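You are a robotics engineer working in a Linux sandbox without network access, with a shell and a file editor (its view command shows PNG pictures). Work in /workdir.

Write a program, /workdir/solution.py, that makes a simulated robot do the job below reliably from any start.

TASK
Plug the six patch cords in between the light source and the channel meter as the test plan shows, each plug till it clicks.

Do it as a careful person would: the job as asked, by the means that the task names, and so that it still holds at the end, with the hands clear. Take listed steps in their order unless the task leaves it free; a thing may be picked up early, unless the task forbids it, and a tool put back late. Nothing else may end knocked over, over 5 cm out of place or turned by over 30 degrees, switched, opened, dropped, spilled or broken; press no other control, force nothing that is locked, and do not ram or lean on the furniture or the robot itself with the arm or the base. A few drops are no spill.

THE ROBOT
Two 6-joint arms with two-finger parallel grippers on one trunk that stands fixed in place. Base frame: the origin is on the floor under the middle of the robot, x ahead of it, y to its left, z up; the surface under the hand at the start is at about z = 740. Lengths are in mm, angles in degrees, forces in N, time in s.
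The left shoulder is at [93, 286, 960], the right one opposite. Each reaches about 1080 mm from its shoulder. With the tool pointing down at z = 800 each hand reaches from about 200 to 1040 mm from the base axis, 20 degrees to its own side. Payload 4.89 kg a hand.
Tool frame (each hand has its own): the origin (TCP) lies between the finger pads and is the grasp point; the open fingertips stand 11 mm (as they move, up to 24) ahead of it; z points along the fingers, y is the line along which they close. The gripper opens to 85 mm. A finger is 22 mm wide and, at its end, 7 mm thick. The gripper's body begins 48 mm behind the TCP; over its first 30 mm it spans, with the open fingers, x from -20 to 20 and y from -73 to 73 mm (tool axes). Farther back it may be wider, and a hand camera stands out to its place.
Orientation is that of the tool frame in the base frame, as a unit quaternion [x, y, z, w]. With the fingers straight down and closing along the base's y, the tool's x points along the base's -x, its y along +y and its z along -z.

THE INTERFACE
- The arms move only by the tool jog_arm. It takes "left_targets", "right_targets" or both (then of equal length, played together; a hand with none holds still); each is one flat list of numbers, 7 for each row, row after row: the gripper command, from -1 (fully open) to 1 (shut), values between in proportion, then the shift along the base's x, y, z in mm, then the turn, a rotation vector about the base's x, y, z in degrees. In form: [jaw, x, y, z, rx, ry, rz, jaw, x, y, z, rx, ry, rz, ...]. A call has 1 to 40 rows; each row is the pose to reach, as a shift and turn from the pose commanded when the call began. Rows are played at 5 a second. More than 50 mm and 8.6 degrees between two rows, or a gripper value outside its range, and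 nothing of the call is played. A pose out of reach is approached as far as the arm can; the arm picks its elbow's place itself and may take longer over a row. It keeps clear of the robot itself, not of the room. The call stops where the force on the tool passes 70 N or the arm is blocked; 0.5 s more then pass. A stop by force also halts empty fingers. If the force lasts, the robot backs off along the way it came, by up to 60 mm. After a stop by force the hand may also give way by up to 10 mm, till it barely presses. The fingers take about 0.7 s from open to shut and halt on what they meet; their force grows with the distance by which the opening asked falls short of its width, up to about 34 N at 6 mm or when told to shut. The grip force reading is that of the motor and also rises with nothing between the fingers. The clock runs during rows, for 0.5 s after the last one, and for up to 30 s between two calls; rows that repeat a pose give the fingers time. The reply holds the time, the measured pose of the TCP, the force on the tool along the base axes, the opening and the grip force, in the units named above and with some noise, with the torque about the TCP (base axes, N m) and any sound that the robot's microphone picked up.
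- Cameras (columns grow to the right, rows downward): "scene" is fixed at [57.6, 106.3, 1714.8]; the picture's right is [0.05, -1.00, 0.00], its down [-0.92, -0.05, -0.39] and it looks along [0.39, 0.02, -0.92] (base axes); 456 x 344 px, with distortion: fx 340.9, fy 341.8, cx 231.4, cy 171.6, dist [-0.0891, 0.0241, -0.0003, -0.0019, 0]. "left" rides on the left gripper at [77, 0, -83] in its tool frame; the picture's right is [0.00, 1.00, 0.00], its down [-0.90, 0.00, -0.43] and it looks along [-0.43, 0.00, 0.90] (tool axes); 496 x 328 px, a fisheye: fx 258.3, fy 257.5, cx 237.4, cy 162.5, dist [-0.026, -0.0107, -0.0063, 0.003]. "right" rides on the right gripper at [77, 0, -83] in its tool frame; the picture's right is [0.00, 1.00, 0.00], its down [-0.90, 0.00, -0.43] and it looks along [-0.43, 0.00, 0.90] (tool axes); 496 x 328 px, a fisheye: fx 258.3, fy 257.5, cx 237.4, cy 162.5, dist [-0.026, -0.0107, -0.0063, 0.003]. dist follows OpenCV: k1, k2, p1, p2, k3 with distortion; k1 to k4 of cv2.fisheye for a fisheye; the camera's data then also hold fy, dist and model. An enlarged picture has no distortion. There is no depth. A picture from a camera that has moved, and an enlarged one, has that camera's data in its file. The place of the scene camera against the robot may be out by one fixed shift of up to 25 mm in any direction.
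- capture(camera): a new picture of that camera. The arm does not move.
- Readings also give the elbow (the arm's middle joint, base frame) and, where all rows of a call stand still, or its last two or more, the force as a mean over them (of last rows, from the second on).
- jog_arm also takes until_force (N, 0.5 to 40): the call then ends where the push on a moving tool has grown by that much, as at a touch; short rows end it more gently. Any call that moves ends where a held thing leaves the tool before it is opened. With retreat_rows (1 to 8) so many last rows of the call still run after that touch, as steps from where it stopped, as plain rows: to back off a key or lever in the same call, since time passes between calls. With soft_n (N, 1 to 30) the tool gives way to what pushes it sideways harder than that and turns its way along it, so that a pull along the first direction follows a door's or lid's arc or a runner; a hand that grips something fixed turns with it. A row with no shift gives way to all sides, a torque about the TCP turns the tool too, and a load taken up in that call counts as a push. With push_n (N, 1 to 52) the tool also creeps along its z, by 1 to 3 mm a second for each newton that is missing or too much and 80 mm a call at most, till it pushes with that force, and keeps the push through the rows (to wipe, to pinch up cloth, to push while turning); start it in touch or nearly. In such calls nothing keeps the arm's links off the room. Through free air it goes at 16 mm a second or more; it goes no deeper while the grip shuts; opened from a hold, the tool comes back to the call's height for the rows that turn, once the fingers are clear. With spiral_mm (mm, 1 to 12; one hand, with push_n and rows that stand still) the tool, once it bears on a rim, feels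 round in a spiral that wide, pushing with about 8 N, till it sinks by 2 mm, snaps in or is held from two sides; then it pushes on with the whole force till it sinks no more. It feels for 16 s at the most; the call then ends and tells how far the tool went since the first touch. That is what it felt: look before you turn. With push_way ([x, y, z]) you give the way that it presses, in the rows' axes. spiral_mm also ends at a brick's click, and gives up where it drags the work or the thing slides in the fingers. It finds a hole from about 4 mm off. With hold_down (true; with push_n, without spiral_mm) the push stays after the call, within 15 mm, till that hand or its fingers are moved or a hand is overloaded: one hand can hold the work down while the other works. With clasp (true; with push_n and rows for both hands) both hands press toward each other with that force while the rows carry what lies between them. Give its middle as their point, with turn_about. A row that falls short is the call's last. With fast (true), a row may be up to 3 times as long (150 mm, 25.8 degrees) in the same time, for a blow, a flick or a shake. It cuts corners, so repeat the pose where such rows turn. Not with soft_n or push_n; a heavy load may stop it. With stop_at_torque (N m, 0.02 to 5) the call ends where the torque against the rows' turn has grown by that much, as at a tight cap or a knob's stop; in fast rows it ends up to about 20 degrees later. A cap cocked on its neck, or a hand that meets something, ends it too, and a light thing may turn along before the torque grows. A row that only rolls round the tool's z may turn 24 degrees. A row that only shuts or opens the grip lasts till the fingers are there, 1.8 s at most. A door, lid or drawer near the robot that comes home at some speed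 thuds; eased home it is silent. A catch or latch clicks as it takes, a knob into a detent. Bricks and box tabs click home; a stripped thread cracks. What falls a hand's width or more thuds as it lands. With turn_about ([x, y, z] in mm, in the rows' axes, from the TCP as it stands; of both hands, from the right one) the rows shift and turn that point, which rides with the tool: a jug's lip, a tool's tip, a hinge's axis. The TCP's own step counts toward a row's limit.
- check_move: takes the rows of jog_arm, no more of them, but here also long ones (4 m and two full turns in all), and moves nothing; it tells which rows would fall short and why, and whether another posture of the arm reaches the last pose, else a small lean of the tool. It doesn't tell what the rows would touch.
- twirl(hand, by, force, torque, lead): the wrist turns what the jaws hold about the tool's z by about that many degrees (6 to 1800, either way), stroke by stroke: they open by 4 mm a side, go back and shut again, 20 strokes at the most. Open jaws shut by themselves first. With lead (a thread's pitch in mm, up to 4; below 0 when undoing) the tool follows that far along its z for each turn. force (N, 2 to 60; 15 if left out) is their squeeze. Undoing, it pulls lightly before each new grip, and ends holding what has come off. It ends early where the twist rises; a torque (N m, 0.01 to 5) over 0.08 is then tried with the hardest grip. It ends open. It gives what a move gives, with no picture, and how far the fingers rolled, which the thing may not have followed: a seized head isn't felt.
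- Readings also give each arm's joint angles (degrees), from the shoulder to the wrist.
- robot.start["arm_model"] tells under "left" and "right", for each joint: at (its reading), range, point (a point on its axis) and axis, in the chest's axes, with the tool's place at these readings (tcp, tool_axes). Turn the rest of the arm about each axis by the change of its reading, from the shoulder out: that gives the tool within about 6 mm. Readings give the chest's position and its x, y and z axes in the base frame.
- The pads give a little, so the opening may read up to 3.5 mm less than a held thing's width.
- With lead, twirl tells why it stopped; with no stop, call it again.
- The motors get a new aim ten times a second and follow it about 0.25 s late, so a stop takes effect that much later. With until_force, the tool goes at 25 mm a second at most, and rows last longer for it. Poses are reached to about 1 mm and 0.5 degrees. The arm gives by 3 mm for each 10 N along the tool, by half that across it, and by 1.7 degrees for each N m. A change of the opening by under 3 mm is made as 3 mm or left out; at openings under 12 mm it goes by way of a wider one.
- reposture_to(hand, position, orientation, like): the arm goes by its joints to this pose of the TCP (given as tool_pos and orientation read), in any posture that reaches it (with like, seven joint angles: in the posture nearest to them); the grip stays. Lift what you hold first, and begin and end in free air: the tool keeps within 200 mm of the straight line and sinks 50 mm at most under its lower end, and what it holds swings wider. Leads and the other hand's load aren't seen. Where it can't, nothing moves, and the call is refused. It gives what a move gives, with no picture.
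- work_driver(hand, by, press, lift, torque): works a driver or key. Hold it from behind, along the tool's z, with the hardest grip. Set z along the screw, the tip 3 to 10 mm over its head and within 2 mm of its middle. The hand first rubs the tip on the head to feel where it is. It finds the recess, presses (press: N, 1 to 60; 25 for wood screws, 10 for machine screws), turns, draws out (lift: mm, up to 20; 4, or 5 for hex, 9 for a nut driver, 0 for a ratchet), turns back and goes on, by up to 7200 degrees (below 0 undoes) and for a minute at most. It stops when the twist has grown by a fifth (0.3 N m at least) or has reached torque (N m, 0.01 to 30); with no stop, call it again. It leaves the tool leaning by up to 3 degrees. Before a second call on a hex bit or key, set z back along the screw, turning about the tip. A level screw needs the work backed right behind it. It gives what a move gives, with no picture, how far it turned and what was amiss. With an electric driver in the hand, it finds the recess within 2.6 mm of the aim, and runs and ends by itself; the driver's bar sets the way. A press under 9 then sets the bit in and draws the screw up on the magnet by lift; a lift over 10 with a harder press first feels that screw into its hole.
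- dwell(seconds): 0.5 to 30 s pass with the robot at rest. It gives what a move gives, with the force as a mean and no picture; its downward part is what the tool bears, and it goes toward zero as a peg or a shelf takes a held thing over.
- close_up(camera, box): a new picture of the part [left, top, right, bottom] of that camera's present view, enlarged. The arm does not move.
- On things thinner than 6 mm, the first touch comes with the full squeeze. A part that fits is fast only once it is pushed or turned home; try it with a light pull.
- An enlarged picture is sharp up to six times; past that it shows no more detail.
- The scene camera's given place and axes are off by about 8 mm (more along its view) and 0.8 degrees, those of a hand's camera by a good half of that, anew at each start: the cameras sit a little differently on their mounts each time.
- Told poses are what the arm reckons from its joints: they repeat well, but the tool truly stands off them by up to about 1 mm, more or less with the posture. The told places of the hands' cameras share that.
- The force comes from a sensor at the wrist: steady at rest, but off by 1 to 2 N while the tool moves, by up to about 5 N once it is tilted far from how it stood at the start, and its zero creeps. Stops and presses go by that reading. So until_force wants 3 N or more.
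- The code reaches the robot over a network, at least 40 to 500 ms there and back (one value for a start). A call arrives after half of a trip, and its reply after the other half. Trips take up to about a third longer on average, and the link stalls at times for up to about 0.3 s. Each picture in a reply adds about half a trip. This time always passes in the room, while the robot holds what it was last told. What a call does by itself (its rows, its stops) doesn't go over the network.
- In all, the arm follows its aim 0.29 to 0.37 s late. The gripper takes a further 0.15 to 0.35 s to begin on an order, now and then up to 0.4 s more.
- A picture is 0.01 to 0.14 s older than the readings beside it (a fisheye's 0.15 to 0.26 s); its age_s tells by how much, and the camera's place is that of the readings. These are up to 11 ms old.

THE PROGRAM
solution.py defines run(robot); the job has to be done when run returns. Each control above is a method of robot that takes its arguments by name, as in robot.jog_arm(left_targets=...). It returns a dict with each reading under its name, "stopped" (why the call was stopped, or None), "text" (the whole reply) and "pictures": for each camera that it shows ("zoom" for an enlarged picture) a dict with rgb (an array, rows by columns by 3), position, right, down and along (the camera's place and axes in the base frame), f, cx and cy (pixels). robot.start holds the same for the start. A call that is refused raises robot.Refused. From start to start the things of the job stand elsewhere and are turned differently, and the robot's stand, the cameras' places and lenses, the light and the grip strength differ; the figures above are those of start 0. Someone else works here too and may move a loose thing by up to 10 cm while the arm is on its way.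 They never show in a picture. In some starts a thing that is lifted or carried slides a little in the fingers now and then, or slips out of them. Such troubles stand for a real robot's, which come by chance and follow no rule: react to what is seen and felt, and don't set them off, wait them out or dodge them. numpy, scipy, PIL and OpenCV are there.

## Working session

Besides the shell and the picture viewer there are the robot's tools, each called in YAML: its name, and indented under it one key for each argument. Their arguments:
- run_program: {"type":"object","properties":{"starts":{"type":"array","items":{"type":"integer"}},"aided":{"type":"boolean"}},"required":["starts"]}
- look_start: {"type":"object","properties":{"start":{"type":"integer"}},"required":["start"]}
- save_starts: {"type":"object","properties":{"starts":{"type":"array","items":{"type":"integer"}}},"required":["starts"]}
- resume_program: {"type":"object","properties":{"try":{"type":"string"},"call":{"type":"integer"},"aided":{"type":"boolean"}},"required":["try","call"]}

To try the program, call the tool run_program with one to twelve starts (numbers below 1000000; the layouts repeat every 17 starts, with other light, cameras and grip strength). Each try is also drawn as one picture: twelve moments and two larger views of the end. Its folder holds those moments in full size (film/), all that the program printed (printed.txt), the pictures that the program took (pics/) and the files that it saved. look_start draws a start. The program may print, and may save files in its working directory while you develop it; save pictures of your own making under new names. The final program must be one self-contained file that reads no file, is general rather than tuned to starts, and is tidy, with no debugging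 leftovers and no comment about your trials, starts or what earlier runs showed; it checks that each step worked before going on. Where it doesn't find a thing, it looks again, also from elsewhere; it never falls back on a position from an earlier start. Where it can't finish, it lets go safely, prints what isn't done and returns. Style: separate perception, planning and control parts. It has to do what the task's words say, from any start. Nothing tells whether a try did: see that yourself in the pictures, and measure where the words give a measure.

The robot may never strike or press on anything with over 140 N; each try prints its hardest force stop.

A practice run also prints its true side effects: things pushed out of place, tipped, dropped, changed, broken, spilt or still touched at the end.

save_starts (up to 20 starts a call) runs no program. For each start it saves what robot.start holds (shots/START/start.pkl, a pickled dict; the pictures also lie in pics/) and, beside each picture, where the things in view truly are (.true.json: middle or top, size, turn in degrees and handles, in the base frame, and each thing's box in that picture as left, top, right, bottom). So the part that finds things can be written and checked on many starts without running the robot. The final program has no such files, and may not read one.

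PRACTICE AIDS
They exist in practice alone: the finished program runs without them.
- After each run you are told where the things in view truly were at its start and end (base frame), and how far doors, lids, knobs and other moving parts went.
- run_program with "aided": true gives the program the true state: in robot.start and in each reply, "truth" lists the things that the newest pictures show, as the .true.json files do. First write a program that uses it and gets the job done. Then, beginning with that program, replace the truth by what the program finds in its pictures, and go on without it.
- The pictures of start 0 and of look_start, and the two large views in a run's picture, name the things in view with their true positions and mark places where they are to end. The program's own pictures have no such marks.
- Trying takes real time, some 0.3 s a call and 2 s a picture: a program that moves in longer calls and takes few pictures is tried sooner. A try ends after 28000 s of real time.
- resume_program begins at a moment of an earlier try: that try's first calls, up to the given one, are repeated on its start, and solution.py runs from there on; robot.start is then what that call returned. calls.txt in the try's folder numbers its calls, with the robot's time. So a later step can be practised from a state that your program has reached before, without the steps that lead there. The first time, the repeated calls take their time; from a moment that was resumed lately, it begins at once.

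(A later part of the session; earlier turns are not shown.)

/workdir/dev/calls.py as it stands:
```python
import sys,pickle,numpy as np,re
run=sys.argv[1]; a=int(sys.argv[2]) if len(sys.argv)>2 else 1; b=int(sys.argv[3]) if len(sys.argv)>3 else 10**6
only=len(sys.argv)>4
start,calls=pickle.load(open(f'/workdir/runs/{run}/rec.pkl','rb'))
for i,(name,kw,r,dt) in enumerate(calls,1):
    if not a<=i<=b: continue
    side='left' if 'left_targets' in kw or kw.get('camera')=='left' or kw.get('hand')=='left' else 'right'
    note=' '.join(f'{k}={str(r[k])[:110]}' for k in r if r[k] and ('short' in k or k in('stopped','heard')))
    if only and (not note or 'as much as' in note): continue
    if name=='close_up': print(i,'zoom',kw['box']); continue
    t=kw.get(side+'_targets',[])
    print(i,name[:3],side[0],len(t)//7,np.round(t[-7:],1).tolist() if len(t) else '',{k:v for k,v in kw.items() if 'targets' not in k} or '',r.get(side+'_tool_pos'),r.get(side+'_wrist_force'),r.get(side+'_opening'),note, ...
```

run_program:
  starts: [13,35,41,49,50,43,44,34]

```text
start 13: the program ran to its end; ended at 1058 s after 553 calls; force stops 0; side effects: none; picture: runs/017_start13/film.png
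truly, at the start (base frame, mm): orange patch cord middle [401.0, 277.0, 743.0]; orange plug middle [506.0, 366.0, 746.0], turned -60.0 degrees; orange plug middle [530.0, 324.0, 746.0], turned -60.0 degrees; blue patch cord middle [408.0, 319.0, 742.0]; blue plug middle [536.0, 267.0, 745.0], turned -122.0 degrees; blue plug middle [511.0, 227.0, 745.0], turned -121.0 degrees; teal patch cord middle [407.0, 101.0, 742.0]; teal plug middle [530.0, 165.0, 745.0], turned -72.0 degrees; teal plug middle [543.0, 119.0, 745.0], turned -77.0 degrees; green patch cord middle [395.0, 48.0, 742.0]; green plug middle [531.0, 71.0, 745.0], turned -87.0 degrees; green plug middle [532.0, 24.0, 745.0], turned -91.0 degrees; purple patch cord middle [329.0, -87.0, 743.0]; purple plug middle [433.0, 4.0, 745.0], turned -59.0 degrees; purple plug middle [457.0, -37.0, 745.0], turned -59.0 degrees; yellow patch cord middle [335.0, -163.0, 742.0]
truly, at the end (base frame, mm): orange patch cord middle [503.0, 100.0, 761.0]; orange plug middle [594.0, -45.0, 785.0], turned -91.0 degrees; orange plug middle [584.0, 257.0, 785.0], turned -88.0 degrees; blue patch cord middle [492.0, 56.0, 764.0]; blue plug middle [593.0, -81.0, 785.0], turned -92.0 degrees; blue plug middle [584.0, 150.0, 785.0], turned -90.0 degrees; teal patch cord middle [530.0, 138.0, 776.0]; teal plug middle [584.0, 329.0, 785.0], turned -87.0 degrees; teal plug middle [595.0, -9.0, 785.0], turned 88.0 degrees; green patch cord middle [483.0, 80.0, 752.0]; green plug middle [584.0, 186.0, 785.0], turned -89.0 degrees; green plug middle [596.0, 26.0, 785.0], turned -91.0 degrees; purple patch cord middle [495.0, 46.0, 762.0]; purple plug middle [584.0, 222.0, 785.0], turned -89.0 degrees; purple plug middle [592.0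, -117.0, 785.0], turned -93.0 degrees; yellow patch cord middle [487.0, 171.0, 763.0]
All six cords are plugged in as the test plan shows.
real 1979 s, in calls 1866 s

start 35: the program ran to its end; ended at 905 s after 438 calls; force stops 0; side effects: none; picture: runs/017_start35/film.png
truly, at the start (base frame, mm): orange patch cord middle [326.0, 319.0, 742.0]; orange plug middle [463.0, 301.0, 745.0], turned -108.0 degrees; orange plug middle [448.0, 255.0, 745.0], turned -108.0 degrees; blue patch cord middle [347.0, 215.0, 742.0]; blue plug middle [483.0, 193.0, 745.0], turned -108.0 degrees; blue plug middle [467.0, 148.0, 745.0], turned -113.0 degrees; teal patch cord middle [369.0, 134.0, 742.0]; teal plug middle [500.0, 90.0, 745.0], turned -120.0 degrees; teal plug middle [477.0, 47.0, 745.0], turned -120.0 degrees; green patch cord middle [344.0, -90.0, 742.0]; green plug middle [461.0, -16.0, 745.0], turned -69.0 degrees; green plug middle [477.0, -61.0, 745.0], turned -70.0 degrees; purple patch cord middle [339.0, -133.0, 743.0]; purple plug middle [476.0, -110.0, 745.0], turned -89.0 degrees; purple plug middle [473.0, -157.0, 745.0], turned -92.0 degrees; yellow patch cord middle [343.0, -223.0, 742.0]
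truly, at the end (base frame, mm): orange patch cord middle [439.0, 18.0, 769.0]; orange plug middle [535.0, -141.0, 785.0], turned -97.0 degrees; orange plug middle [530.0, 164.0, 785.0], turned -91.0 degrees; blue patch cord middle [425.0, -48.0, 761.0]; blue plug middle [531.0, -177.0, 785.0], turned -98.0 degrees; blue plug middle [528.0, 57.0, 785.0], turned -92.0 degrees; teal patch cord middle [442.0, 68.0, 763.0]; teal plug middle [531.0, 236.0, 785.0], turned -90.0 degrees; teal plug middle [539.0, -106.0, 785.0], turned -97.0 degrees; green patch cord middle [415.0, -7.0, 758.0]; green plug middle [529.0, 92.0, 785.0], turned -90.0 degrees; green plug middle [544.0, -70.0, 785.0], turned -97.0 degrees; purple patch cord middle [431.0, -38.0, 762.0]; purple plug middle [529.0, 128.0, 785.0], turned -90.0 degrees; purple plug middle [526.0, -213.0, 785.0], turned -98.0 degrees; yellow patch cord middle [423.0, 67.0, 769.0]
All six cords are plugged in as the test plan shows.
real 1235 s, in calls 1162 s

start 41: the program ran to its end; ended at 903 s after 454 calls; force stops 0; side effects: none; picture: runs/017_start41/film.png
truly, at the start (base frame, mm): orange patch cord middle [331.0, 243.0, 742.0]; orange plug middle [466.0, 269.0, 745.0], turned -89.0 degrees; orange plug middle [467.0, 221.0, 745.0], turned -89.0 degrees; blue patch cord middle [301.0, 180.0, 743.0]; blue plug middle [439.0, 188.0, 745.0], turned -96.0 degrees; blue plug middle [433.0, 140.0, 745.0], turned -98.0 degrees; teal patch cord middle [337.0, 117.0, 742.0]; teal plug middle [470.0, 80.0, 745.0], turned -115.0 degrees; teal plug middle [449.0, 36.0, 745.0], turned -117.0 degrees; green patch cord middle [286.0, -15.0, 742.0]; green plug middle [424.0, -14.0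, 745.0], turned -99.0 degrees; green plug middle [416.0, -61.0, 745.0], turned -100.0 degrees; purple patch cord middle [280.0, -130.0, 743.0]; purple plug middle [418.0, -110.0, 745.0], turned -92.0 degrees; purple plug middle [414.0, -158.0, 746.0], turned -92.0 degrees; yellow patch cord middle [344.0, -175.0, 742.0]
truly, at the end (base frame, mm): orange patch cord middle [434.0, 2.0, 766.0]; orange plug middle [531.0, -158.0, 785.0], turned -95.0 degrees; orange plug middle [531.0, 154.0, 785.0], turned -86.0 degrees; blue patch cord middle [442.0, -62.0, 762.0]; blue plug middle [528.0, -193.0, 785.0], turned -96.0 degrees; blue plug middle [538.0, 46.0, 785.0], turned -86.0 degrees; teal patch cord middle [436.0, 45.0, 759.0]; teal plug middle [527.0, 226.0, 785.0], turned -85.0 degrees; teal plug middle [534.0, -122.0, 785.0], turned -95.0 degrees; green patch cord middle [414.0, -13.0, 755.0]; green plug middle [536.0, 82.0, 785.0], turned -86.0 degrees; green plug middle [537.0, -86.0, 785.0], turned -95.0 degrees; purple patch cord middle [439.0, -50.0, 758.0]; purple plug middle [533.0, 118.0, 785.0], turned -86.0 degrees; purple plug middle [525.0, -229.0, 785.0], turned -96.0 degrees; yellow patch cord middle [422.0, 49.0, 767.0]
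All six cords are plugged in as the test plan shows.
real 1316 s, in calls 1236 s

start 49: the program ran to its end; ended at 1709 s after 699 calls; force stops 1, the hardest at 70 N; side effects: ft source tipped; picture: runs/017_start49/film.png
truly, at the start (base frame, mm): orange patch cord middle [316.0, 233.0, 742.0]; orange plug middle [453.0, 253.0, 745.0], turned -92.0 degrees; orange plug middle [451.0, 205.0, 745.0], turned -92.0 degrees; blue patch cord middle [357.0, 114.0, 743.0]; blue plug middle [487.0, 159.0, 745.0], turned -81.0 degrees; blue plug middle [495.0, 112.0, 745.0], turned -82.0 degrees; teal patch cord middle [362.0, 72.0, 742.0]; teal plug middle [500.0, 69.0, 745.0], turned -101.0 degrees; teal plug middle [490.0, 22.0, 745.0], turned -102.0 degrees; green patch cord middle [294.0, -65.0, 743.0]; green plug middle [423.0, -19.0, 745.0], turned -83.0 degrees; green plug middle [433.0, -66.0, 746.0], turned -83.0 degrees; purple patch cord middle [342.0, -85.0, 743.0]; purple plug middle [476.0, -116.0, 745.0], turned -113.0 degrees; purple plug middle [458.0, -161.0, 745.0], turned -112.0 degrees; yellow patch cord middle [323.0, -288.0, 742.0]
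truly, at the end (base frame, mm): orange patch cord middle [511.0, 232.0, 800.0]; orange plug middle [381.0, 247.0, 749.0], turned -99.0 degrees; orange plug middle [669.0, 228.0, 891.0], turned -141.0 degrees; blue patch cord middle [498.0, 202.0, 761.0]; blue plug middle [483.0, 44.0, 785.0], turned -164.0 degrees; blue plug middle [529.0, 305.0, 746.0], turned 15.0 degrees; teal patch cord middle [586.0, 244.0, 822.0]; teal plug middle [726.0, 274.0, 891.0], turned -142.0 degrees; teal plug middle [481.0, 203.0, 745.0], turned -20.0 degrees; green patch cord middle [538.0, 205.0, 834.0]; green plug middle [614.0, 183.0, 891.0], turned -142.0 degrees; green plug middle [587.0, 70.0, 785.0], turned -163.0 degrees; purple patch cord middle [490.0, 159.0, 760.0]; purple plug middle [447.0, 39.0, 745.0], turned 143.0 degrees; purple plug middle [449.0, 36.0, 785.0], turned -168.0 degrees; yellow patch cord middle [326.0, -181.0, 742.0]
Not done: the yellow cord is not in socket 2 from the left on the left instrument; the plug is not where it was seen.
Not done: the violet cord is not in socket 4 from the left on the left instrument; something is in the fingers' way.
Not done: the yellow cord is not in socket 1 from the left on the right instrument; the plug is not where it was seen.
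Not done: the aqua cord is not in socket 3 from the left on the right instrument; it was not got to.
Not done: the orange cord is not in socket 4 from the left on the right instrument; the cord holds the plug back.
real 2976 s, in calls 2827 s

start 50: the program ran to its end; ended at 814 s after 449 calls; force stops 0; side effects: none; picture: runs/017_start50/film.png
truly, at the start (base frame, mm): orange patch cord middle [336.0, 316.0, 742.0]; orange plug middle [472.0, 336.0, 745.0], turned -92.0 degrees; orange plug middle [471.0, 288.0, 745.0], turned -92.0 degrees; blue patch cord middle [342.0, 235.0, 742.0]; blue plug middle [479.0, 222.0, 745.0], turned -106.0 degrees; blue plug middle [466.0, 175.0, 745.0], turned -106.0 degrees; teal patch cord middle [313.0, 86.0, 742.0]; teal plug middle [449.0, 112.0, 745.0], turned -89.0 degrees; teal plug middle [450.0, 64.0, 745.0], turned -89.0 degrees; green patch cord middle [314.0, 21.0, 742.0]; green plug middle [452.0, 20.0, 745.0], turned -100.0 degrees; green plug middle [443.0, -27.0, 745.0], turned -100.0 degrees; purple patch cord middle [301.0, -92.0, 742.0]; purple plug middle [437.0, -69.0, 745.0], turned -90.0 degrees; purple plug middle [437.0, -117.0, 745.0], turned -90.0 degrees; yellow patch cord middle [333.0, -173.0, 742.0]
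truly, at the end (base frame, mm): orange patch cord middle [429.0, 64.0, 773.0]; orange plug middle [519.0, -93.0, 785.0], turned -88.0 degrees; orange plug middle [532.0, 216.0, 785.0], turned -90.0 degrees; blue patch cord middle [436.0, 26.0, 765.0]; blue plug middle [520.0, -129.0, 785.0], turned -88.0 degrees; blue plug middle [531.0, 108.0, 785.0], turned -91.0 degrees; teal patch cord middle [434.0, 113.0, 768.0]; teal plug middle [533.0, 288.0, 785.0], turned -91.0 degrees; teal plug middle [518.0, -57.0, 785.0], turned -89.0 degrees; green patch cord middle [400.0, 64.0, 756.0]; green plug middle [531.0, 144.0, 785.0], turned -91.0 degrees; green plug middle [516.0, -21.0, 785.0], turned -88.0 degrees; purple patch cord middle [433.0, 7.0, 763.0]; purple plug middle [532.0, 180.0, 785.0], turned -90.0 degrees; purple plug middle [522.0, -165.0, 785.0], turned -89.0 degrees; yellow patch cord middle [420.0, 132.0, 764.0]
All six cords are plugged in as the test plan shows.
real 1241 s, in calls 1176 s

start 43: the program ran to its end; ended at 1146 s after 535 calls; force stops 0; side effects: none; picture: runs/017_start43/film.png
truly, at the start (base frame, mm): orange patch cord middle [463.0, 320.0, 742.0]; orange plug middle [599.0, 343.0, 745.0], turned -90.0 degrees; orange plug middle [599.0, 295.0, 745.0], turned -90.0 degrees; blue patch cord middle [353.0, 189.0, 742.0]; blue plug middle [483.0, 236.0, 745.0], turned -80.0 degrees; blue plug middle [491.0, 189.0, 745.0], turned -80.0 degrees; teal patch cord middle [356.0, 57.0, 742.0]; teal plug middle [493.0, 74.0, 745.0], turned -93.0 degrees; teal plug middle [491.0, 26.0, 745.0], turned -93.0 degrees; green patch cord middle [323.0, -12.0, 742.0]; green plug middle [461.0, -11.0, 745.0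], turned -99.0 degrees; green plug middle [453.0, -58.0, 745.0], turned -99.0 degrees; purple patch cord middle [297.0, -172.0, 743.0]; purple plug middle [420.0, -114.0, 745.0], turned -70.0 degrees; purple plug middle [430.0, -154.0, 745.0], turned -93.0 degrees; yellow patch cord middle [326.0, -212.0, 742.0]
truly, at the end (base frame, mm): orange patch cord middle [427.0, 13.0, 769.0]; orange plug middle [520.0, -148.0, 785.0], turned -96.0 degrees; orange plug middle [530.0, 159.0, 785.0], turned -88.0 degrees; blue patch cord middle [416.0, -33.0, 767.0]; blue plug middle [517.0, -183.0, 785.0], turned -96.0 degrees; blue plug middle [533.0, 51.0, 785.0], turned -89.0 degrees; teal patch cord middle [436.0, 57.0, 758.0]; teal plug middle [529.0, 230.0, 785.0], turned -88.0 degrees; teal plug middle [524.0, -111.0, 785.0], turned -97.0 degrees; green patch cord middle [413.0, 41.0, 754.0]; green plug middle [532.0, 87.0, 785.0], turned -90.0 degrees; green plug middle [528.0, -75.0, 785.0], turned -97.0 degrees; purple patch cord middle [431.0, -52.0, 763.0]; purple plug middle [531.0, 122.0, 785.0], turned -88.0 degrees; purple plug middle [513.0, -219.0, 785.0], turned -96.0 degrees; yellow patch cord middle [426.0, 55.0, 763.0]
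All six cords are plugged in as the test plan shows.
real 1587 s, in calls 1484 s

start 44: the program ran to its end; ended at 959 s after 517 calls; force stops 0; side effects: none; picture: runs/017_start44/film.png
truly, at the start (base frame, mm): orange patch cord middle [476.0, 302.0, 742.0]; orange plug middle [607.0, 344.0, 745.0], turned -82.0 degrees; orange plug middle [614.0, 297.0, 745.0], turned -82.0 degrees; blue patch cord middle [369.0, 231.0, 742.0]; blue plug middle [507.0, 233.0, 745.0], turned -99.0 degrees; blue plug middle [499.0, 186.0, 745.0], turned -99.0 degrees; teal patch cord middle [384.0, 31.0, 742.0]; teal plug middle [502.0, 102.0, 745.0], turned -70.0 degrees; teal plug middle [519.0, 57.0, 745.0], turned -68.0 degrees; green patch cord middle [276.0, -20.0, 742.0]; green plug middle [414.0, -21.0, 746.0], turned -97.0 degrees; green plug middle [405.0, -67.0, 745.0], turned -101.0 degrees; purple patch cord middle [293.0, -136.0, 743.0]; purple plug middle [432.0, -113.0, 745.0], turned -86.0 degrees; purple plug middle [424.0, -159.0, 745.0], turned -98.0 degrees; yellow patch cord middle [306.0, -193.0, 742.0]
truly, at the end (base frame, mm): orange patch cord middle [438.0, 26.0, 766.0]; orange plug middle [523.0, -144.0, 785.0], turned -99.0 degrees; orange plug middle [551.0, 158.0, 785.0], turned -90.0 degrees; blue patch cord middle [423.0, -34.0, 767.0]; blue plug middle [517.0, -179.0, 785.0], turned -101.0 degrees; blue plug middle [551.0, 50.0, 785.0], turned -90.0 degrees; teal patch cord middle [453.0, 66.0, 762.0]; teal plug middle [551.0, 230.0, 785.0], turned -89.0 degrees; teal plug middle [529.0, -108.0, 785.0], turned -102.0 degrees; green patch cord middle [419.0, 30.0, 755.0]; green plug middle [550.0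, 87.0, 785.0], turned -92.0 degrees; green plug middle [535.0, -73.0, 785.0], turned -100.0 degrees; purple patch cord middle [435.0, -39.0, 760.0]; purple plug middle [551.0, 122.0, 785.0], turned -89.0 degrees; purple plug middle [511.0, -215.0, 785.0], turned -100.0 degrees; yellow patch cord middle [443.0, 81.0, 763.0]
All six cords are plugged in as the test plan shows.
real 1454 s, in calls 1375 s

start 34: the program ran to its end; ended at 896 s after 452 calls; force stops 0; side effects: none; picture: runs/017_start34/film.png
truly, at the start (base frame, mm): orange patch cord middle [318.0, 304.0, 742.0]; orange plug middle [455.0, 322.0, 745.0], turned -93.0 degrees; orange plug middle [452.0, 274.0, 745.0], turned -93.0 degrees; blue patch cord middle [347.0, 202.0, 742.0]; blue plug middle [484.0, 220.0, 745.0], turned -93.0 degrees; blue plug middle [481.0, 172.0, 745.0], turned -93.0 degrees; teal patch cord middle [306.0, 76.0, 742.0]; teal plug middle [433.0, 129.0, 745.0], turned -77.0 degrees; teal plug middle [444.0, 82.0, 745.0], turned -77.0 degrees; green patch cord middle [315.0, -65.0, 742.0]; green plug middle [421.0, 22.0, 745.0], turned -67.0 degrees; green plug middle [446.0, -20.0, 745.0], turned -62.0 degrees; purple patch cord middle [329.0, -77.0, 743.0]; purple plug middle [467.0, -68.0, 745.0], turned -98.0 degrees; purple plug middle [461.0, -117.0, 745.0], turned -95.0 degrees; yellow patch cord middle [333.0, -243.0, 742.0]
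truly, at the end (base frame, mm): orange patch cord middle [425.0, 66.0, 764.0]; orange plug middle [517.0, -95.0, 785.0], turned -92.0 degrees; orange plug middle [527.0, 207.0, 785.0], turned -89.0 degrees; blue patch cord middle [428.0, 20.0, 761.0]; blue plug middle [516.0, -131.0, 785.0], turned -93.0 degrees; blue plug middle [528.0, 99.0, 785.0], turned -90.0 degrees; teal patch cord middle [438.0, 111.0, 765.0]; teal plug middle [526.0, 278.0, 785.0], turned -88.0 degrees; teal plug middle [518.0, -59.0, 785.0], turned -92.0 degrees; green patch cord middle [423.0, 49.0, 762.0]; green plug middle [528.0, 135.0, 785.0], turned -89.0 degrees; green plug middle [519.0, -23.0, 785.0], turned -92.0 degrees; purple patch cord middle [426.0, 4.0, 763.0]; purple plug middle [528.0, 170.0, 785.0], turned -89.0 degrees; purple plug middle [515.0, -167.0, 785.0], turned -92.0 degrees; yellow patch cord middle [407.0, 117.0, 768.0]
All six cords are plugged in as the test plan shows.
real 1304 s, in calls 1220 s
```

```bash
cd /workdir; python3 dev/brief.py 017_start49 | cut -c1-200 | head -16; python3 dev/calls.py 017_start49 1 700 x | cut -c1-260 | grep -v "snap\|^[0-9]* zoom" | head -12; for s in 13 35 41 50 43 44 34; do echo "## $s"; python3 dev/brief.py 017_start$s | grep -E "!|DRAG|LAY|SPIRAL|closed|short|s \|" | cut -c1-150; done
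```

```text
## 017_start49

  41 gre2 t1 @46(432,-66,7) | 7.8/6N -1.2/15N*
  74 vio6 t1 @79(457,-161,-23) | 6.9/4N -0.6/17N*
 105 bluF t1 @111(495,112,8) | 6.6/3N -1.9/11N*
 139 blu5 t1 @144(487,159,9) | 7.3/3N -0.7/13N*
 171 aquA t1 DRAG
 187 oraC t1 @192(452,205,-2) | 8.9/-1Ns -0.8/14N*
 218 aquA t2 @223(441,81,7 z7 p5 r7 s0.8) | 6.9/3N 0.2/18N*
 249 greE t1 @254(424,-19,4) | 8.0/6N -0.3/17N*
 291 vioD t1 @296(428,36,-114 z11 p16 r-4 s0.6) route5 !something is in the fi !an instrument is not w
 313 vioD t2 @318(428,36,-114 z10 p15 r-3 s0.8) route4 !something is in the fi !an instrument is not w
 335 vioD t3 DRAG
 352 vioD t4 @357(429,36,-115 z9 p13 r-5 s0.7) route4 !something is in the fi !an instrument is not w
 374 aqu3 t1 DRAG
 390 yel1 t1 @396(454,-248,7) !an instrument is not w LAY !an instrument is not w
286 jog l 9 [-1.0, -68.8, 164.6, 274.3, 0.1, 21.0, 0.3]  [454.1, 250.5, 1163.8] [0.5, -0.1, -0.2] 85.3 heard=pop 18s
452 jog r 14 [0.6, 50.3, 443.0, -264.8, -6.7, -24.4, -31.5]  [473.5, -91.8, 870.3] [-0.4, 0.4, 4.9] 7.2 stopped=stopped in row 14 (right hand): the force on the tool passed its limit at 70 N (the readings are from after th 4s
613 che l 3 [-1.0, -78.2, 468.3, -399.5, -12.0, -28.7, -45.1]  None None None left hand would fall short=row 3 (row 3: the arm would meet the robot's body; short by 6.0 mm and 0.0 degrees; no clear posture reaches t 1s
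673 che l 5 [0.5, 137.6, -399.8, -21.7, 0.1, -0.1, 6.1]  None None None left hand would fall short=row 2, 3 (row 2: the arm would meet the robot's body; short by 73.0 mm and 0.0 degrees; another posture of the 2s
## 13
 172 aqu3 t1 DRAG
 264 aqu3 t2 DRAG
 280 aqu3 t3 DRAG
 465 aqu3 t4 DRAG
 481 aqu3 t5 @486(481,-20,-17 z12 p8 r54 s0.6) route5 closed11.20 back24 LAY
## 35
## 41
## 50
 292 vioD t1 @297(437,-69,-0) | 10.3/-0Ns | 9.4/8N 0.2/16N*
## 43
  41 oraC t1 DRAG
  69 aqu3 t1 !no plug is seen there
 128 greE t1 @134(462,-5,169 z8 p-1 r0 s0.6) LAY
## 44
  41 oraC t1 DRAG
 126 greE t1 @131(440,-65,-70) route4 short7 !the fingers do not get
 153 greE t2 @158(441,-63,-71) route4 short2 back24 | 7.9/4N 7.2/2Ns | 8.9/5N 8.8/2Ns SPIRAL | 6.1/-1N 0.1/14N -4.3/15N*
## 34
```

```bash
cd /workdir && ls runs/017* && wc -l src/*.py && cat src/p_job.py src/o_hand.py
```

```text
runs/017_start13:
calls.txt
film
film.png
log.txt
pics
printed.txt
rec.pkl
solution.py

runs/017_start34:
calls.txt
film
film.png
log.txt
pics
printed.txt
rec.pkl
solution.py

runs/017_start35:
calls.txt
film
film.png
log.txt
pics
printed.txt
rec.pkl
solution.py

runs/017_start41:
calls.txt
film
film.png
log.txt
pics
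printed.txt
rec.pkl
solution.py

runs/017_start43:
calls.txt
film
film.png
log.txt
pics
printed.txt
rec.pkl
solution.py

runs/017_start44:
calls.txt
film
film.png
log.txt
pics
printed.txt
rec.pkl
solution.py

runs/017_start49:
calls.txt
film
film.png
log.txt
pics
printed.txt
rec.pkl
solution.py

runs/017_start50:
calls.txt
film
film.png
log.txt
pics
printed.txt
rec.pkl
solution.py
  118 src/a_head.py
  200 src/b_view.py
   96 src/c_sockets.py
  228 src/d_plugs.py
   71 src/e_card.py
  380 src/h_plan.py
  133 src/m_arm.py
  148 src/n_look.py
  270 src/o_hand.py
  202 src/p_job.py
 1846 total
# ----------------------------------------------------------------------------------------------
# Control: the job
# ----------------------------------------------------------------------------------------------
PARKED = {"left": Pose(np.array([420.0, 540.0, 1090.0]), tool_axes(0, 0)),
          "right": Pose(np.array([420.0, -540.0, 1090.0]), tool_axes(0, 0))}
MOST_ROUNDS, MOST_TRIES = 26, 6
SEATED_GAP = 2.5


class Job:
    def __init__(self, robot):
        self.robot = robot
        self.arms = {side: Arm(robot, side) for side in PARKED}
        self.arm = self.arms["right"]
        self.scene = Scene()
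        self.hold = None
        self.tries = Counter()
        self.troubles = {}
        self.finished = False

    def use(self, arm):
        """Only one arm is over the bench at a time."""
        if arm is not self.arm:
            self.arm.travel(PARKED[self.arm.side], FULL_OPENING)
            self.arm = arm
        return arm

    def arms_for(self, *points):
        """Both arms, the one first that suits these places; the arm at work keeps on where both do."""
        aside = np.mean([point[1] for point in points]) + (60 if self.arm.side == "left" else -60)
        return [self.arms[side] for side in (("left", "right") if aside > 0 else ("right", "left"))]

    def attempt(self, subject, step, *arguments):
        """Do a step; after a setback, note it and get the hand clear. Returns whether the step worked."""
        try:
            step(*arguments)
            return True
        except (Setback, self.robot.Refused) as trouble:
            dbg("SETBACK", trouble)  #DBG
            self.troubles[subject] = str(trouble)
            self.recover()
            return False

    def recover(self):
        """Put down what the hand holds and get it clear."""
        arm, hold, self.hold = self.arm, self.hold, None
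        if hold is not None and arm.opening > PLUG_THICKNESS - 1.0:
            put_away(arm, self.scene, hold, self.tries[hold.plug.colour])
        elif arm.aim.p[2] < CLEAR_Z or hold is not None:
            let_go(arm)

    def survey(self):
        """Find the instruments, calibrate both cameras and read the test plan."""
        panels, labels = find_panels(self.use(self.arms["left"])), [None, None]
        for index, arm in enumerate(self.arms.values()):
            panels[index], labels[index] = study_panel(self.use(arm), panels[index])
        self.scene.panels = panels
        self.scene.plan = read_card(self.arm, self.scene.middle, labels)

    def hindrance(self, plug, socket):
        """What speaks against doing this plug now. One that is hemmed in is freed first, while there is room."""
        grips = insertion_grips(self.scene, plug)
        hemmed_in = abs(plug.pose.yaw) < MOST_YAW and not (grips and grips[0].skew == 0)
        crowded = bool(grips) and grips[0].crowded
        other_arm = self.arms_for(plug.middle, self.scene.seat(socket).p)[0] is not self.arm
        tries = self.tries[plug.colour]
        return (1.2 * crowded + 6 * max(0.8 - plug.score, 0) + 0.1 * other_arm
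                - 8.0 * (hemmed_in and tries < 3) + 0.7 * max(tries - 2, 0) + 100 * (tries >= MOST_TRIES))

    def open_colours(self):
        return [colour for colour in HUES if self.scene.waiting(colour) and self.tries[colour] < MOST_TRIES]

    def advance(self):
        """Plug in one plug, or bring one to where it can be taken."""
        look_over_bench(self.arm, self.scene)
        plug, socket = choose_task(self.scene, self.hindrance)
        if plug is not None and plug.colour in self.open_colours():
            colour = plug.colour
        else:
            plug, colour = None, min(self.open_colours(), key=self.tries.__getitem__)
        self.tries[colour] += 1
        dbg("=====", colour, socket, "try", self.tries[colour])  #DBG
        if plug is None:
            self.attempt(colour, self.search, colour)
        elif not self.attempt(colour, self.connect, plug, socket):
            for index, panel in enumerate(self.scene.panels):
                look_at_panel(self.use(self.arms_for(panel.p)[0]), self.scene, index)

    def search(self, colour):
        """A plug that is not seen on the bench may stick in a socket; else its cord leads to it."""
        if self.tries[colour] % 2 == 0 or not self.inspect():
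            self.draw_out(colour, None)

    def find_grip(self, arms, plug, socket):
        """The best grip that one of the arms reaches, that arm, and whether it serves to plug the plug in."""
        scene = self.scene
        for arm, grip in itertools.product(arms, insertion_grips(scene, plug)):
            home = scene.seat(socket) @ squared(grip.pose.inverse @ plug.pose).inverse
            if self.use(arm).reaches(grip.pose.shifted(UP * 100), grip.pose, grip.hover, home.shifted(UP * CARRY_RISE), home):
                return grip, arm, True
        for arm, grip in itertools.product(arms, shifting_grips(scene, plug)):
            if self.use(arm).reaches(grip.pose.shifted(UP * 100), grip.pose):
                return grip, arm, False
        return None, None, False

    def connect(self, plug, socket):
        scene, attempt = self.scene, self.tries[plug.colour] - 1
        grip, arm, _ = self.find_grip(self.arms_for(plug.middle, scene.seat(socket).p), plug, socket)
        if grip is None or attempt % 3 == 2 and plug.cluttered:
            return self.draw_out(plug.colour, plug)
        view, seen = look_from_above(arm, scene, plug)
        seen = look_from_behind(arm, scene, view, seen, grip.pose.shifted(seen.middle - plug.middle + UP * HOVER_HEIGHT))
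        scene.loose = scene.others(plug)
        grip, _, serves = self.find_grip([arm], seen, socket)
        if grip is None:
            return self.draw_out(seen.colour, seen)
        clutter = clutter_layer(view, seen, view.clear_of(scene.cases(), 2), 1.5)
        hold = self.hold = close_on(arm, seen, grip, plan_approach(scene, view, clutter, seen, grip, attempt))
        view = work_free(arm, hold, is_crossed(view, clutter, seen))
        if serves and not hold.on_edge:
            if view is not None:
                measure_hold(arm, hold, view)
            insert(arm, scene, hold, socket)
            self.leave_in(socket)
        else:
            lay_down(arm, scene, hold, attempt)
            self.hold = None

    def leave_in(self, socket):
        self.hold = None
        self.scene.plugged.add(socket)
        self.tries[self.scene.plan[socket]] = 0
        self.scene.pinched.clear()
        let_go(self.arm, CLEAR_Z)

    def draw_out(self, colour, plug):
        """Draw a plug that is hemmed in, covered or out of sight into the open by its cord."""
        for grip, shift in plan_drags(self.scene, colour, plug)[:8]:
            for arm in self.arms_for(grip.pose.p):
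                if self.use(arm).reaches(grip.pose.shifted(UP * 100), grip.pose, grip.pose.shifted(shift)):
                    dbg("drag", arm.side, grip.pose.p, euler(grip.pose), shift)  #DBG
                    self.scene.mistaken.clear()
                    self.scene.pinched.append(grip.pose.p)
                    return drag(arm, grip, shift)
        raise Setback("the plug can be taken neither by its body nor by its cord")

    def press_home(self, socket, gap):
        """Grip a plug that sticks in its socket without being fast, and push it in till it clicks."""
        arm, scene, seat = self.arm, self.scene, self.scene.seat(socket)
        plug = Plug(scene.plan[socket], seat.nudged([-gap, 0, 0]), 1.0)
        grip = Grip(grip_at(plug.middle, tool_axes(seat.yaw, TILTS[0]), depth=2.0), WORK_OPENING)
        arm.travel(grip.hover, grip.opening)
        hold = self.hold = close_on(arm, plug, grip, [])
        if not push_in(arm, hold, seat):
            draw_back(arm, hold, seat)
            insert(arm, scene, hold, socket)
        self.leave_in(socket)

    def inspect(self):
        """Look at every socket and press home what is not fast. Returns whether anything was amiss."""
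        scene, amiss = self.scene, False
        for index, panel in enumerate(scene.panels):
            arm = self.use(self.arms_for(panel.p)[0])
            gaps = look_at_seats(arm, scene, index, SEATED_GAP)
            dbg("inspect", index, {s[1]: g and round(float(g), 1) for s, g in gaps.items()})  #DBG
            for socket, gap in gaps.items():
                sits = gap is not None and gap < SEATED_GAP
                if (not sits) if socket in scene.plugged else gap is not None:
                    amiss = True
                    scene.plugged.discard(socket)
                    if gap is not None:
                        self.attempt(scene.plan[socket], self.press_home, socket, gap)
        return amiss

    def work(self):
        if any(self.attempt("bench", self.survey) for _ in range(3)):
            for _ in range(MOST_ROUNDS):
                if self.open_colours():
                    self.attempt("bench", self.advance)
                elif self.attempt("bench", self.finish) and self.finished:
                    break
        with suppress(Setback):
            self.arm.travel(PARKED[self.arm.side], FULL_OPENING)
        self.report()

    def finish(self):
        self.finished = not self.inspect()

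    def report(self):
        scene = self.scene
        if not scene.plan:
            print(f"Not done: no cord is plugged in, since {self.troubles['bench']}.")
        for socket in sorted(set(scene.plan) - scene.plugged):
            colour = scene.plan[socket]
            print(f"Not done: the {colour} cord is not in socket {socket[1] + 1} from the left on the "
                  f"{('left', 'right')[socket[0]]} instrument; {self.troubles.get(colour, 'it was not got to')}.")
        if scene.plan and len(scene.plugged) == len(scene.plan):
            print("All six cords are plugged in as the test plan shows.")


def run(robot):
    Job(robot).work()
# ----------------------------------------------------------------------------------------------
# Control: handling plugs
# ----------------------------------------------------------------------------------------------
PLUG_WIDTH, PLUG_THICKNESS = 2 * BODY_HALF[0], 2 * BODY_HALF[1]
CARRY_RISE, LANE, STAND_OFF = 55.0, 70.0, 12.0
# The stages of a push: the gap aimed at (the arm gives), the force allowed, and the gap due for going on.
PUSHES = [(6.0, 9.0, 9.7), (-6.0, 23.0, 6.0), (-9.5, 31.0, 0.0)]
IN_HAND = grid([-48, 30], [-8, 8], [-5, 8])


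@dataclass
class Hold:
    """A plug between the fingers: how it lay, and its pose in tool axes."""
    plug: Plug
    pose: Pose
    on_edge: bool
    tethered: bool = False

    def tool(self, plug_pose):
        """The tool pose that brings the plug to a pose."""
        return plug_pose @ self.pose.inverse

    def gap(self, tool, seat):
        """How far the plug stands out of a seat with the tool at that pose."""
        return -(seat.inverse @ tool @ self.pose).p[0]


def squared(pose):
    """A plug's pose in tool axes once the pads have centred and squared it."""
    along = pose.R[:, 0] * [1, 0, 1] / np.hypot(pose.R[0, 0], pose.R[2, 0])
    across = np.array([0.0, -np.sign(along[0]), 0.0])
    return Pose(pose(PLUG_MIDDLE) * [1, 0, 1], np.column_stack([along, across, np.cross(along, across)])).nudged(-PLUG_MIDDLE)


def close_on(arm, plug, grip, route):
    """Come in along a route and shut the fingers on a plug; higher up, if they catch a cord beside it."""
    dbg("route", len(route), [(np.round((plug.pose.inverse @ pose.nudged([0, 0, FINGER_REACH])).p - PLUG_MIDDLE).tolist(), o) for pose, o in route[1:2]], "grip", euler(grip.pose), grip.opening)  #DBG
    for pose, opening in route:
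        if opening != arm.jaw:
            arm.grip(opening)
        arm.feel(pose)
        require(np.linalg.norm(arm.pose.p - pose.p) < 8.0, "something is in the fingers' way")
    if arm.aim.p[2] > grip.pose.p[2] + 14:
        arm.feel(grip.pose.shifted(UP * 13), rest=1)
    arm.feel(grip.pose, limit=5.0, step=3.0, rest=2)
    for _ in range(2):
        miss = arm.pose.p - grip.pose.p
        dbg("down", miss, arm.force, bool(arm.stopped))  #DBG
        require(miss[2] < 6.5 and np.hypot(*miss[:2]) < 3.5, "the fingers do not get down beside the plug")
        arm.grip(0.0)
        dbg("closed", arm.opening)  #DBG
        if min(abs(arm.opening - size) for size in (PLUG_WIDTH, PLUG_THICKNESS)) < 0.9:
            return Hold(plug, squared(arm.pose.inverse @ plug.pose), arm.opening < PLUG_THICKNESS + 0.9)
        require(arm.opening > PLUG_THICKNESS, "the fingers missed the plug")
        arm.grip(grip.opening)
        arm.move(arm.aim.shifted(UP * 3.3), rest=1)
    raise Setback("the plug is not gripped cleanly")


def work_free(arm, hold, crossed):
    """Draw a gripped plug back till its tips are out from under other cords. Returns a clear view of it, or None."""
    back = -heading((arm.pose @ hold.pose).yaw)
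    arm.move(arm.aim.shifted(UP * 5), rest=1)
    for shift in (24.0, 14.0) if crossed else (0.0, 24.0):
        if shift:
            arm.feel(arm.aim.shifted(back * shift), limit=5.0, rest=1)
        view = arm.look((arm.pose @ hold.pose)(IN_HAND))
        dbg("free", shift, cord_over(view, hold.plug.colour, arm.pose @ hold.pose))  #DBG
        if not cord_over(view, hold.plug.colour, arm.pose @ hold.pose):
            return view
    return None


def shed_cords(arm):
    """Tip the held plug nose down and then tail down, so that cords which hang on it slide off."""
    dbg("shed")  #DBG
    level = arm.aim
    for twist in (45.0, -50.0):
        arm.feel(level.nudged(twist=[0, twist, 0], pivot=[0, 0, FINGER_REACH]), rest=3)
    arm.feel(level, rest=1)


def measure_hold(arm, hold, view):
    """Measure how a plug sits in the fingers. One that lay flat also tells by how much a picture alone errs."""
    guesses = [(arm.pose @ hold.pose).nudged([x, 0, 0]) for x in (0, -4, 4, -8, 8)]
    as_it_lay, _ = best_fit([view], hold.plug.colour, guesses, [3, 2, 0, 0, 0, 0.5], held=True)
    pictured, share = fit_held(view, hold.plug.colour, as_it_lay)
    require(share > 0.3, "the plug is not seen in the fingers")
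    error = pictured.inverse @ as_it_lay
    dbg("gripped", (guesses[0].inverse @ as_it_lay).p, share, "err", error.p, euler(error))  #DBG
    if hold.plug.lies_flat and abs(error(PLUG_MIDDLE)[2]) < 1.2 and abs(error.pitch) < 3.0:
        arm.sight_error = error
    hold.pose = arm.pose.inverse @ pictured @ arm.sight_error


def check_hold(arm, hold, view):
    """Follow a plug that has slid in the fingers. Returns whether it had."""
    before = arm.pose @ hold.pose @ arm.sight_error.inverse
    now, share = fit_held(view, hold.plug.colour, before)
    marks = grid([BOOT_END, 0, TIP_LENGTH], [0], [0])
    slide = np.abs(view.project(now(marks)) - view.project(before(marks)))[:, 1] * view.mm_per_pixel(now(marks))
    dbg("inhand", (before.inverse @ now).p, euler(before.inverse @ now), share, "slide", slide)  #DBG
    require(share > 0.3, "the plug is not seen in the fingers")
    if slide.max() > 0.45:
        hold.pose = arm.pose.inverse @ now @ arm.sight_error
    return slide.max() > 0.45


def carry(arm, scene, hold, target, shed=False):
    """Carry a plug over the cords to a tool pose, by a lane before the panels where cords on its tail have slack."""
    z = max(target.p[2], SOCKET_Z + 60.0)
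    risen = arm.aim.at_height(max(arm.aim.p[2] + 12.0, SOCKET_Z + 22.0))
    lane = risen.shifted([scene.room(risen.p) - LANE, 0, 0]).at_height(z)
    onward = [target.shifted([min(scene.room(target.p) - LANE, 0.0), 0, 0]).at_height(z), target.at_height(z), target]
    done = arm.feel(risen, lane, *([] if shed else onward), step=12.0, rest=1) and not shed
    if not done and arm.opening > PLUG_THICKNESS - 1.0:
        dbg("held back", arm.pose.p, arm.force, arm.sounds)  #DBG
        arm.feel(lane, step=12.0)
        shed_cords(arm)
        done = arm.feel(*onward, limit=8.0, step=12.0, rest=1)
    dbg("carried", arm.opening, arm.force, arm.sounds, arm.stopped)  #DBG
    require(arm.opening > PLUG_THICKNESS - 1.0, "the plug has slipped out")
    hold.tethered = not done
    require(done, "the cord holds the plug back")


def before_socket(scene, hold, socket, gap, rise=0.0):
    """The tool pose that has the plug's tips `gap` in front of its socket."""
    return hold.tool(scene.seat(socket).nudged([-TIP_LENGTH - gap, 0, rise]))


def bring_to(arm, scene, hold, socket, shed=False):
    """Carry a plug to just before its socket, wherever the instrument now stands. Returns a view of both."""
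    for attempt in range(3):
        carry(arm, scene, hold, before_socket(scene, hold, socket, STAND_OFF + 2, CARRY_RISE), shed and not attempt)
        if locate_panel(arm, scene, socket[0], [(arm.pose @ hold.pose)(PLUG_HULL)]) < 7.0:
            return stand_before(arm, scene, hold, socket)
    raise Setback("the instrument does not stay in its place")


def stand_before(arm, scene, hold, socket):
    require(arm.feel(before_socket(scene, hold, socket, STAND_OFF), rest=2), "something lies in front of the socket")
    require(abs(arm.opening - PLUG_WIDTH) < 1.0, "the plug has slipped out")
    return arm.look((arm.pose @ hold.pose)(IN_HAND))


def line_up(arm, scene, hold, socket, view):
    """Set the plug in line with its socket, by a picture that shows both."""
    for _ in range(3):
        slid = check_hold(arm, hold, view)
        home = before_socket(scene, hold, socket, -TIP_LENGTH)
        fingertips = (scene.seat(socket).inverse @ home)([-FINGER_HALF_WIDTH, 0, FINGER_REACH])
        require(abs(home.pitch + 17) < 17 and fingertips[0] < -0.5, "the plug has slid too far in the fingers")
        if not slid:
            break
        view = stand_before(arm, scene, hold, socket)
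    panel = scene.panels[socket[0]]
    hiding = [(arm.pose @ hold.pose)(PLUG_HULL), *scene.seated()]
    seen, share = refine_panel([view], panel, [0, 2, 2, 0, 0, 0], hiding, (1.2, 0.6), [socket[1]])
    dbg("socket", (panel.inverse @ seen).p, share)  #DBG
    require(share > 0.25, "the socket is not seen in front of the plug")
    scene.panels[socket[0]] = seen.at_height(SOCKET_Z)
    ready = before_socket(scene, hold, socket, 2.0)
    require(arm.feel(ready, step=4.0, rest=2), "something lies in front of the socket")
    arm.settle(ready)


def push_in(arm, hold, seat):
    """Push a lined-up plug in till it clicks: gently into the mouth, then home in one steady movement."""
    way, idle = seat.R[:, 0], arm.force
    arm.heard("snap")
    dbg("start", (seat.inverse @ arm.pose @ hold.pose).p, euler(seat.inverse @ arm.pose @ hold.pose))  #DBG
    for aim_gap, limit, due_gap in PUSHES:
        spare = max(limit + (arm.force - idle) @ way, 3.0)
        arm.feel(arm.aim.shifted(way * max(hold.gap(arm.aim, seat) - aim_gap, 0.0)), limit=spare, step=1.2, rest=2)
        dbg("  push", (seat.inverse @ arm.pose @ hold.pose).p, (arm.force - idle) @ seat.R, arm.sounds, bool(arm.stopped))  #DBG
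        clicked = arm.heard("snap")
        if clicked or hold.gap(arm.pose, seat) > due_gap:
            break
    arm.move(arm.aim.shifted(way * min((arm.pose.p - arm.aim.p) @ way, 0.0)), rest=1)
    return clicked


def feel_for_socket(arm, hold, seat):
    """Find the opening by touch, and put the miss down to how the plug sits in the fingers."""
    arm.move(rest=6, push_n=8, spiral_mm=3, push_way=[float(v) for v in seat.R[:, 0]])
    tip = (seat.inverse @ arm.pose @ hold.pose)([TIP_LENGTH, 0, 0])
    dbg("spiral", tip, arm.stopped)  #DBG
    if tip[0] > 3.0:
        hold.pose = hold.pose.nudged(-np.clip(tip * [0, 1, 1], -2.5, 2.5))


def draw_back(arm, hold, seat):
    """Draw a plug that has not clicked straight out of its socket."""
    arm.move(arm.aim.shifted(-seat.R[:, 0] * max(TIP_LENGTH + STAND_OFF - hold.gap(arm.pose, seat), 0.0)), step=1.2, rest=1)


def insert(arm, scene, hold, socket):
    """Bring a held plug to its socket and plug it in; where it sticks, draw it back and line it up anew."""
    for attempt in range(4):
        view = bring_to(arm, scene, hold, socket)
        if cord_over(view, hold.plug.colour, arm.pose @ hold.pose):
            view = bring_to(arm, scene, hold, socket, shed=True)
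        line_up(arm, scene, hold, socket, view)
        seat = scene.seat(socket)
        if push_in(arm, hold, seat):
            return
        if attempt and hold.gap(arm.pose, seat) > TIP_LENGTH - 2.0:
            feel_for_socket(arm, hold, seat)
        draw_back(arm, hold, seat)
    raise Setback("the plug did not click")


def let_go(arm, height=LIFTED_CORD_Z):
    """Open the fingers a little and draw them up. Where a cord hangs on them, they yield to its pull and try again."""
    arm.grip(WORK_OPENING)
    idle, back = arm.force, arm.aim.R[:, 2] * [-1, -1, 0]
    arm.feel(arm.aim.shifted(UP * 25 + back * 20), limit=10.0)
    for _ in range(4):
        if arm.feel(arm.aim.at_height(height), limit=5.0, step=15.0, rest=1):
            return
        pull = (arm.force - idle) * [1, 1, 0]
        dbg("hooked", arm.pose.p, arm.force - idle)  #DBG
        arm.feel(arm.aim.shifted(30 * pull / max(np.linalg.norm(pull), 1.0) - UP * 10))


def set_down(arm):
    """Lower what the fingers hold till something bears it, and let go."""
    lowest = arm.aim(hand_points(WORK_OPENING))[:, 2].min()
    arm.feel(arm.aim.shifted(-UP * max(lowest - BENCH_Z - 0.5, 0.0)), limit=4.0, step=3.0)
    let_go(arm)


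def lay_down(arm, scene, hold, attempt):
    """Lay the held plug down in the open. One on its edge is rolled past its balance, to fall flat."""
    rolls = np.array([45.0, -45.0]) * (-1) ** attempt if hold.on_edge else [0.0]
    for tool in plan_landings(scene, hold.plug, hold.pose, rolls):
        if arm.reaches(tool.shifted(UP * 60), tool):
            dbg("lay", (tool @ hold.pose)(PLUG_MIDDLE), euler(tool @ hold.pose))  #DBG
            carry(arm, scene, hold, tool.shifted(UP * 20))
            return set_down(arm)
    raise Setback("there is no room to lay the plug down")


def put_away(arm, scene, hold, attempt):
    """After a setback, lay a held plug down in the open, or about where it lay if its cord does not let it go far."""
    plug = arm.pose @ hold.pose
    if plug.p[2] > BENCH_Z + 25:
        arm.feel(arm.aim.shifted([min(scene.room(plug.p) - 60.0, 0.0), 0, 0]), limit=20.0, step=3.0)
        with suppress(Setback):
            if not hold.tethered:
                return lay_down(arm, scene, hold, attempt)
        origin = hold.tool(hold.plug.pose).at_height(arm.aim.p[2])
        arm.feel(origin.shifted([min(scene.room(origin.p) - 100.0, 0.0), 0, 0]))
    set_down(arm)


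def drag(arm, grip, shift):
    """Pinch a cord where it lies and draw it along, with its plug in tow."""
    arm.travel(grip.hover, grip.opening)
    require(arm.feel(grip.pose.shifted(UP * 10)), "something is in the fingers' way")
    arm.feel(grip.pose, limit=4.0, step=1.5)
    arm.move(arm.aim.at_height(arm.pose.p[2] + 0.6), jaw=0.0, rest=3)
    dbg("pinched", arm.opening, arm.pose.p - grip.pose.p, arm.force)  #DBG
    lifted = arm.aim.shifted(UP * 12)
    arm.feel(lifted, lifted.shifted(shift), limit=5.0)
    arm.feel(arm.aim.at_height(grip.pose.p[2] + 5), limit=4.0)
    let_go(arm)
```

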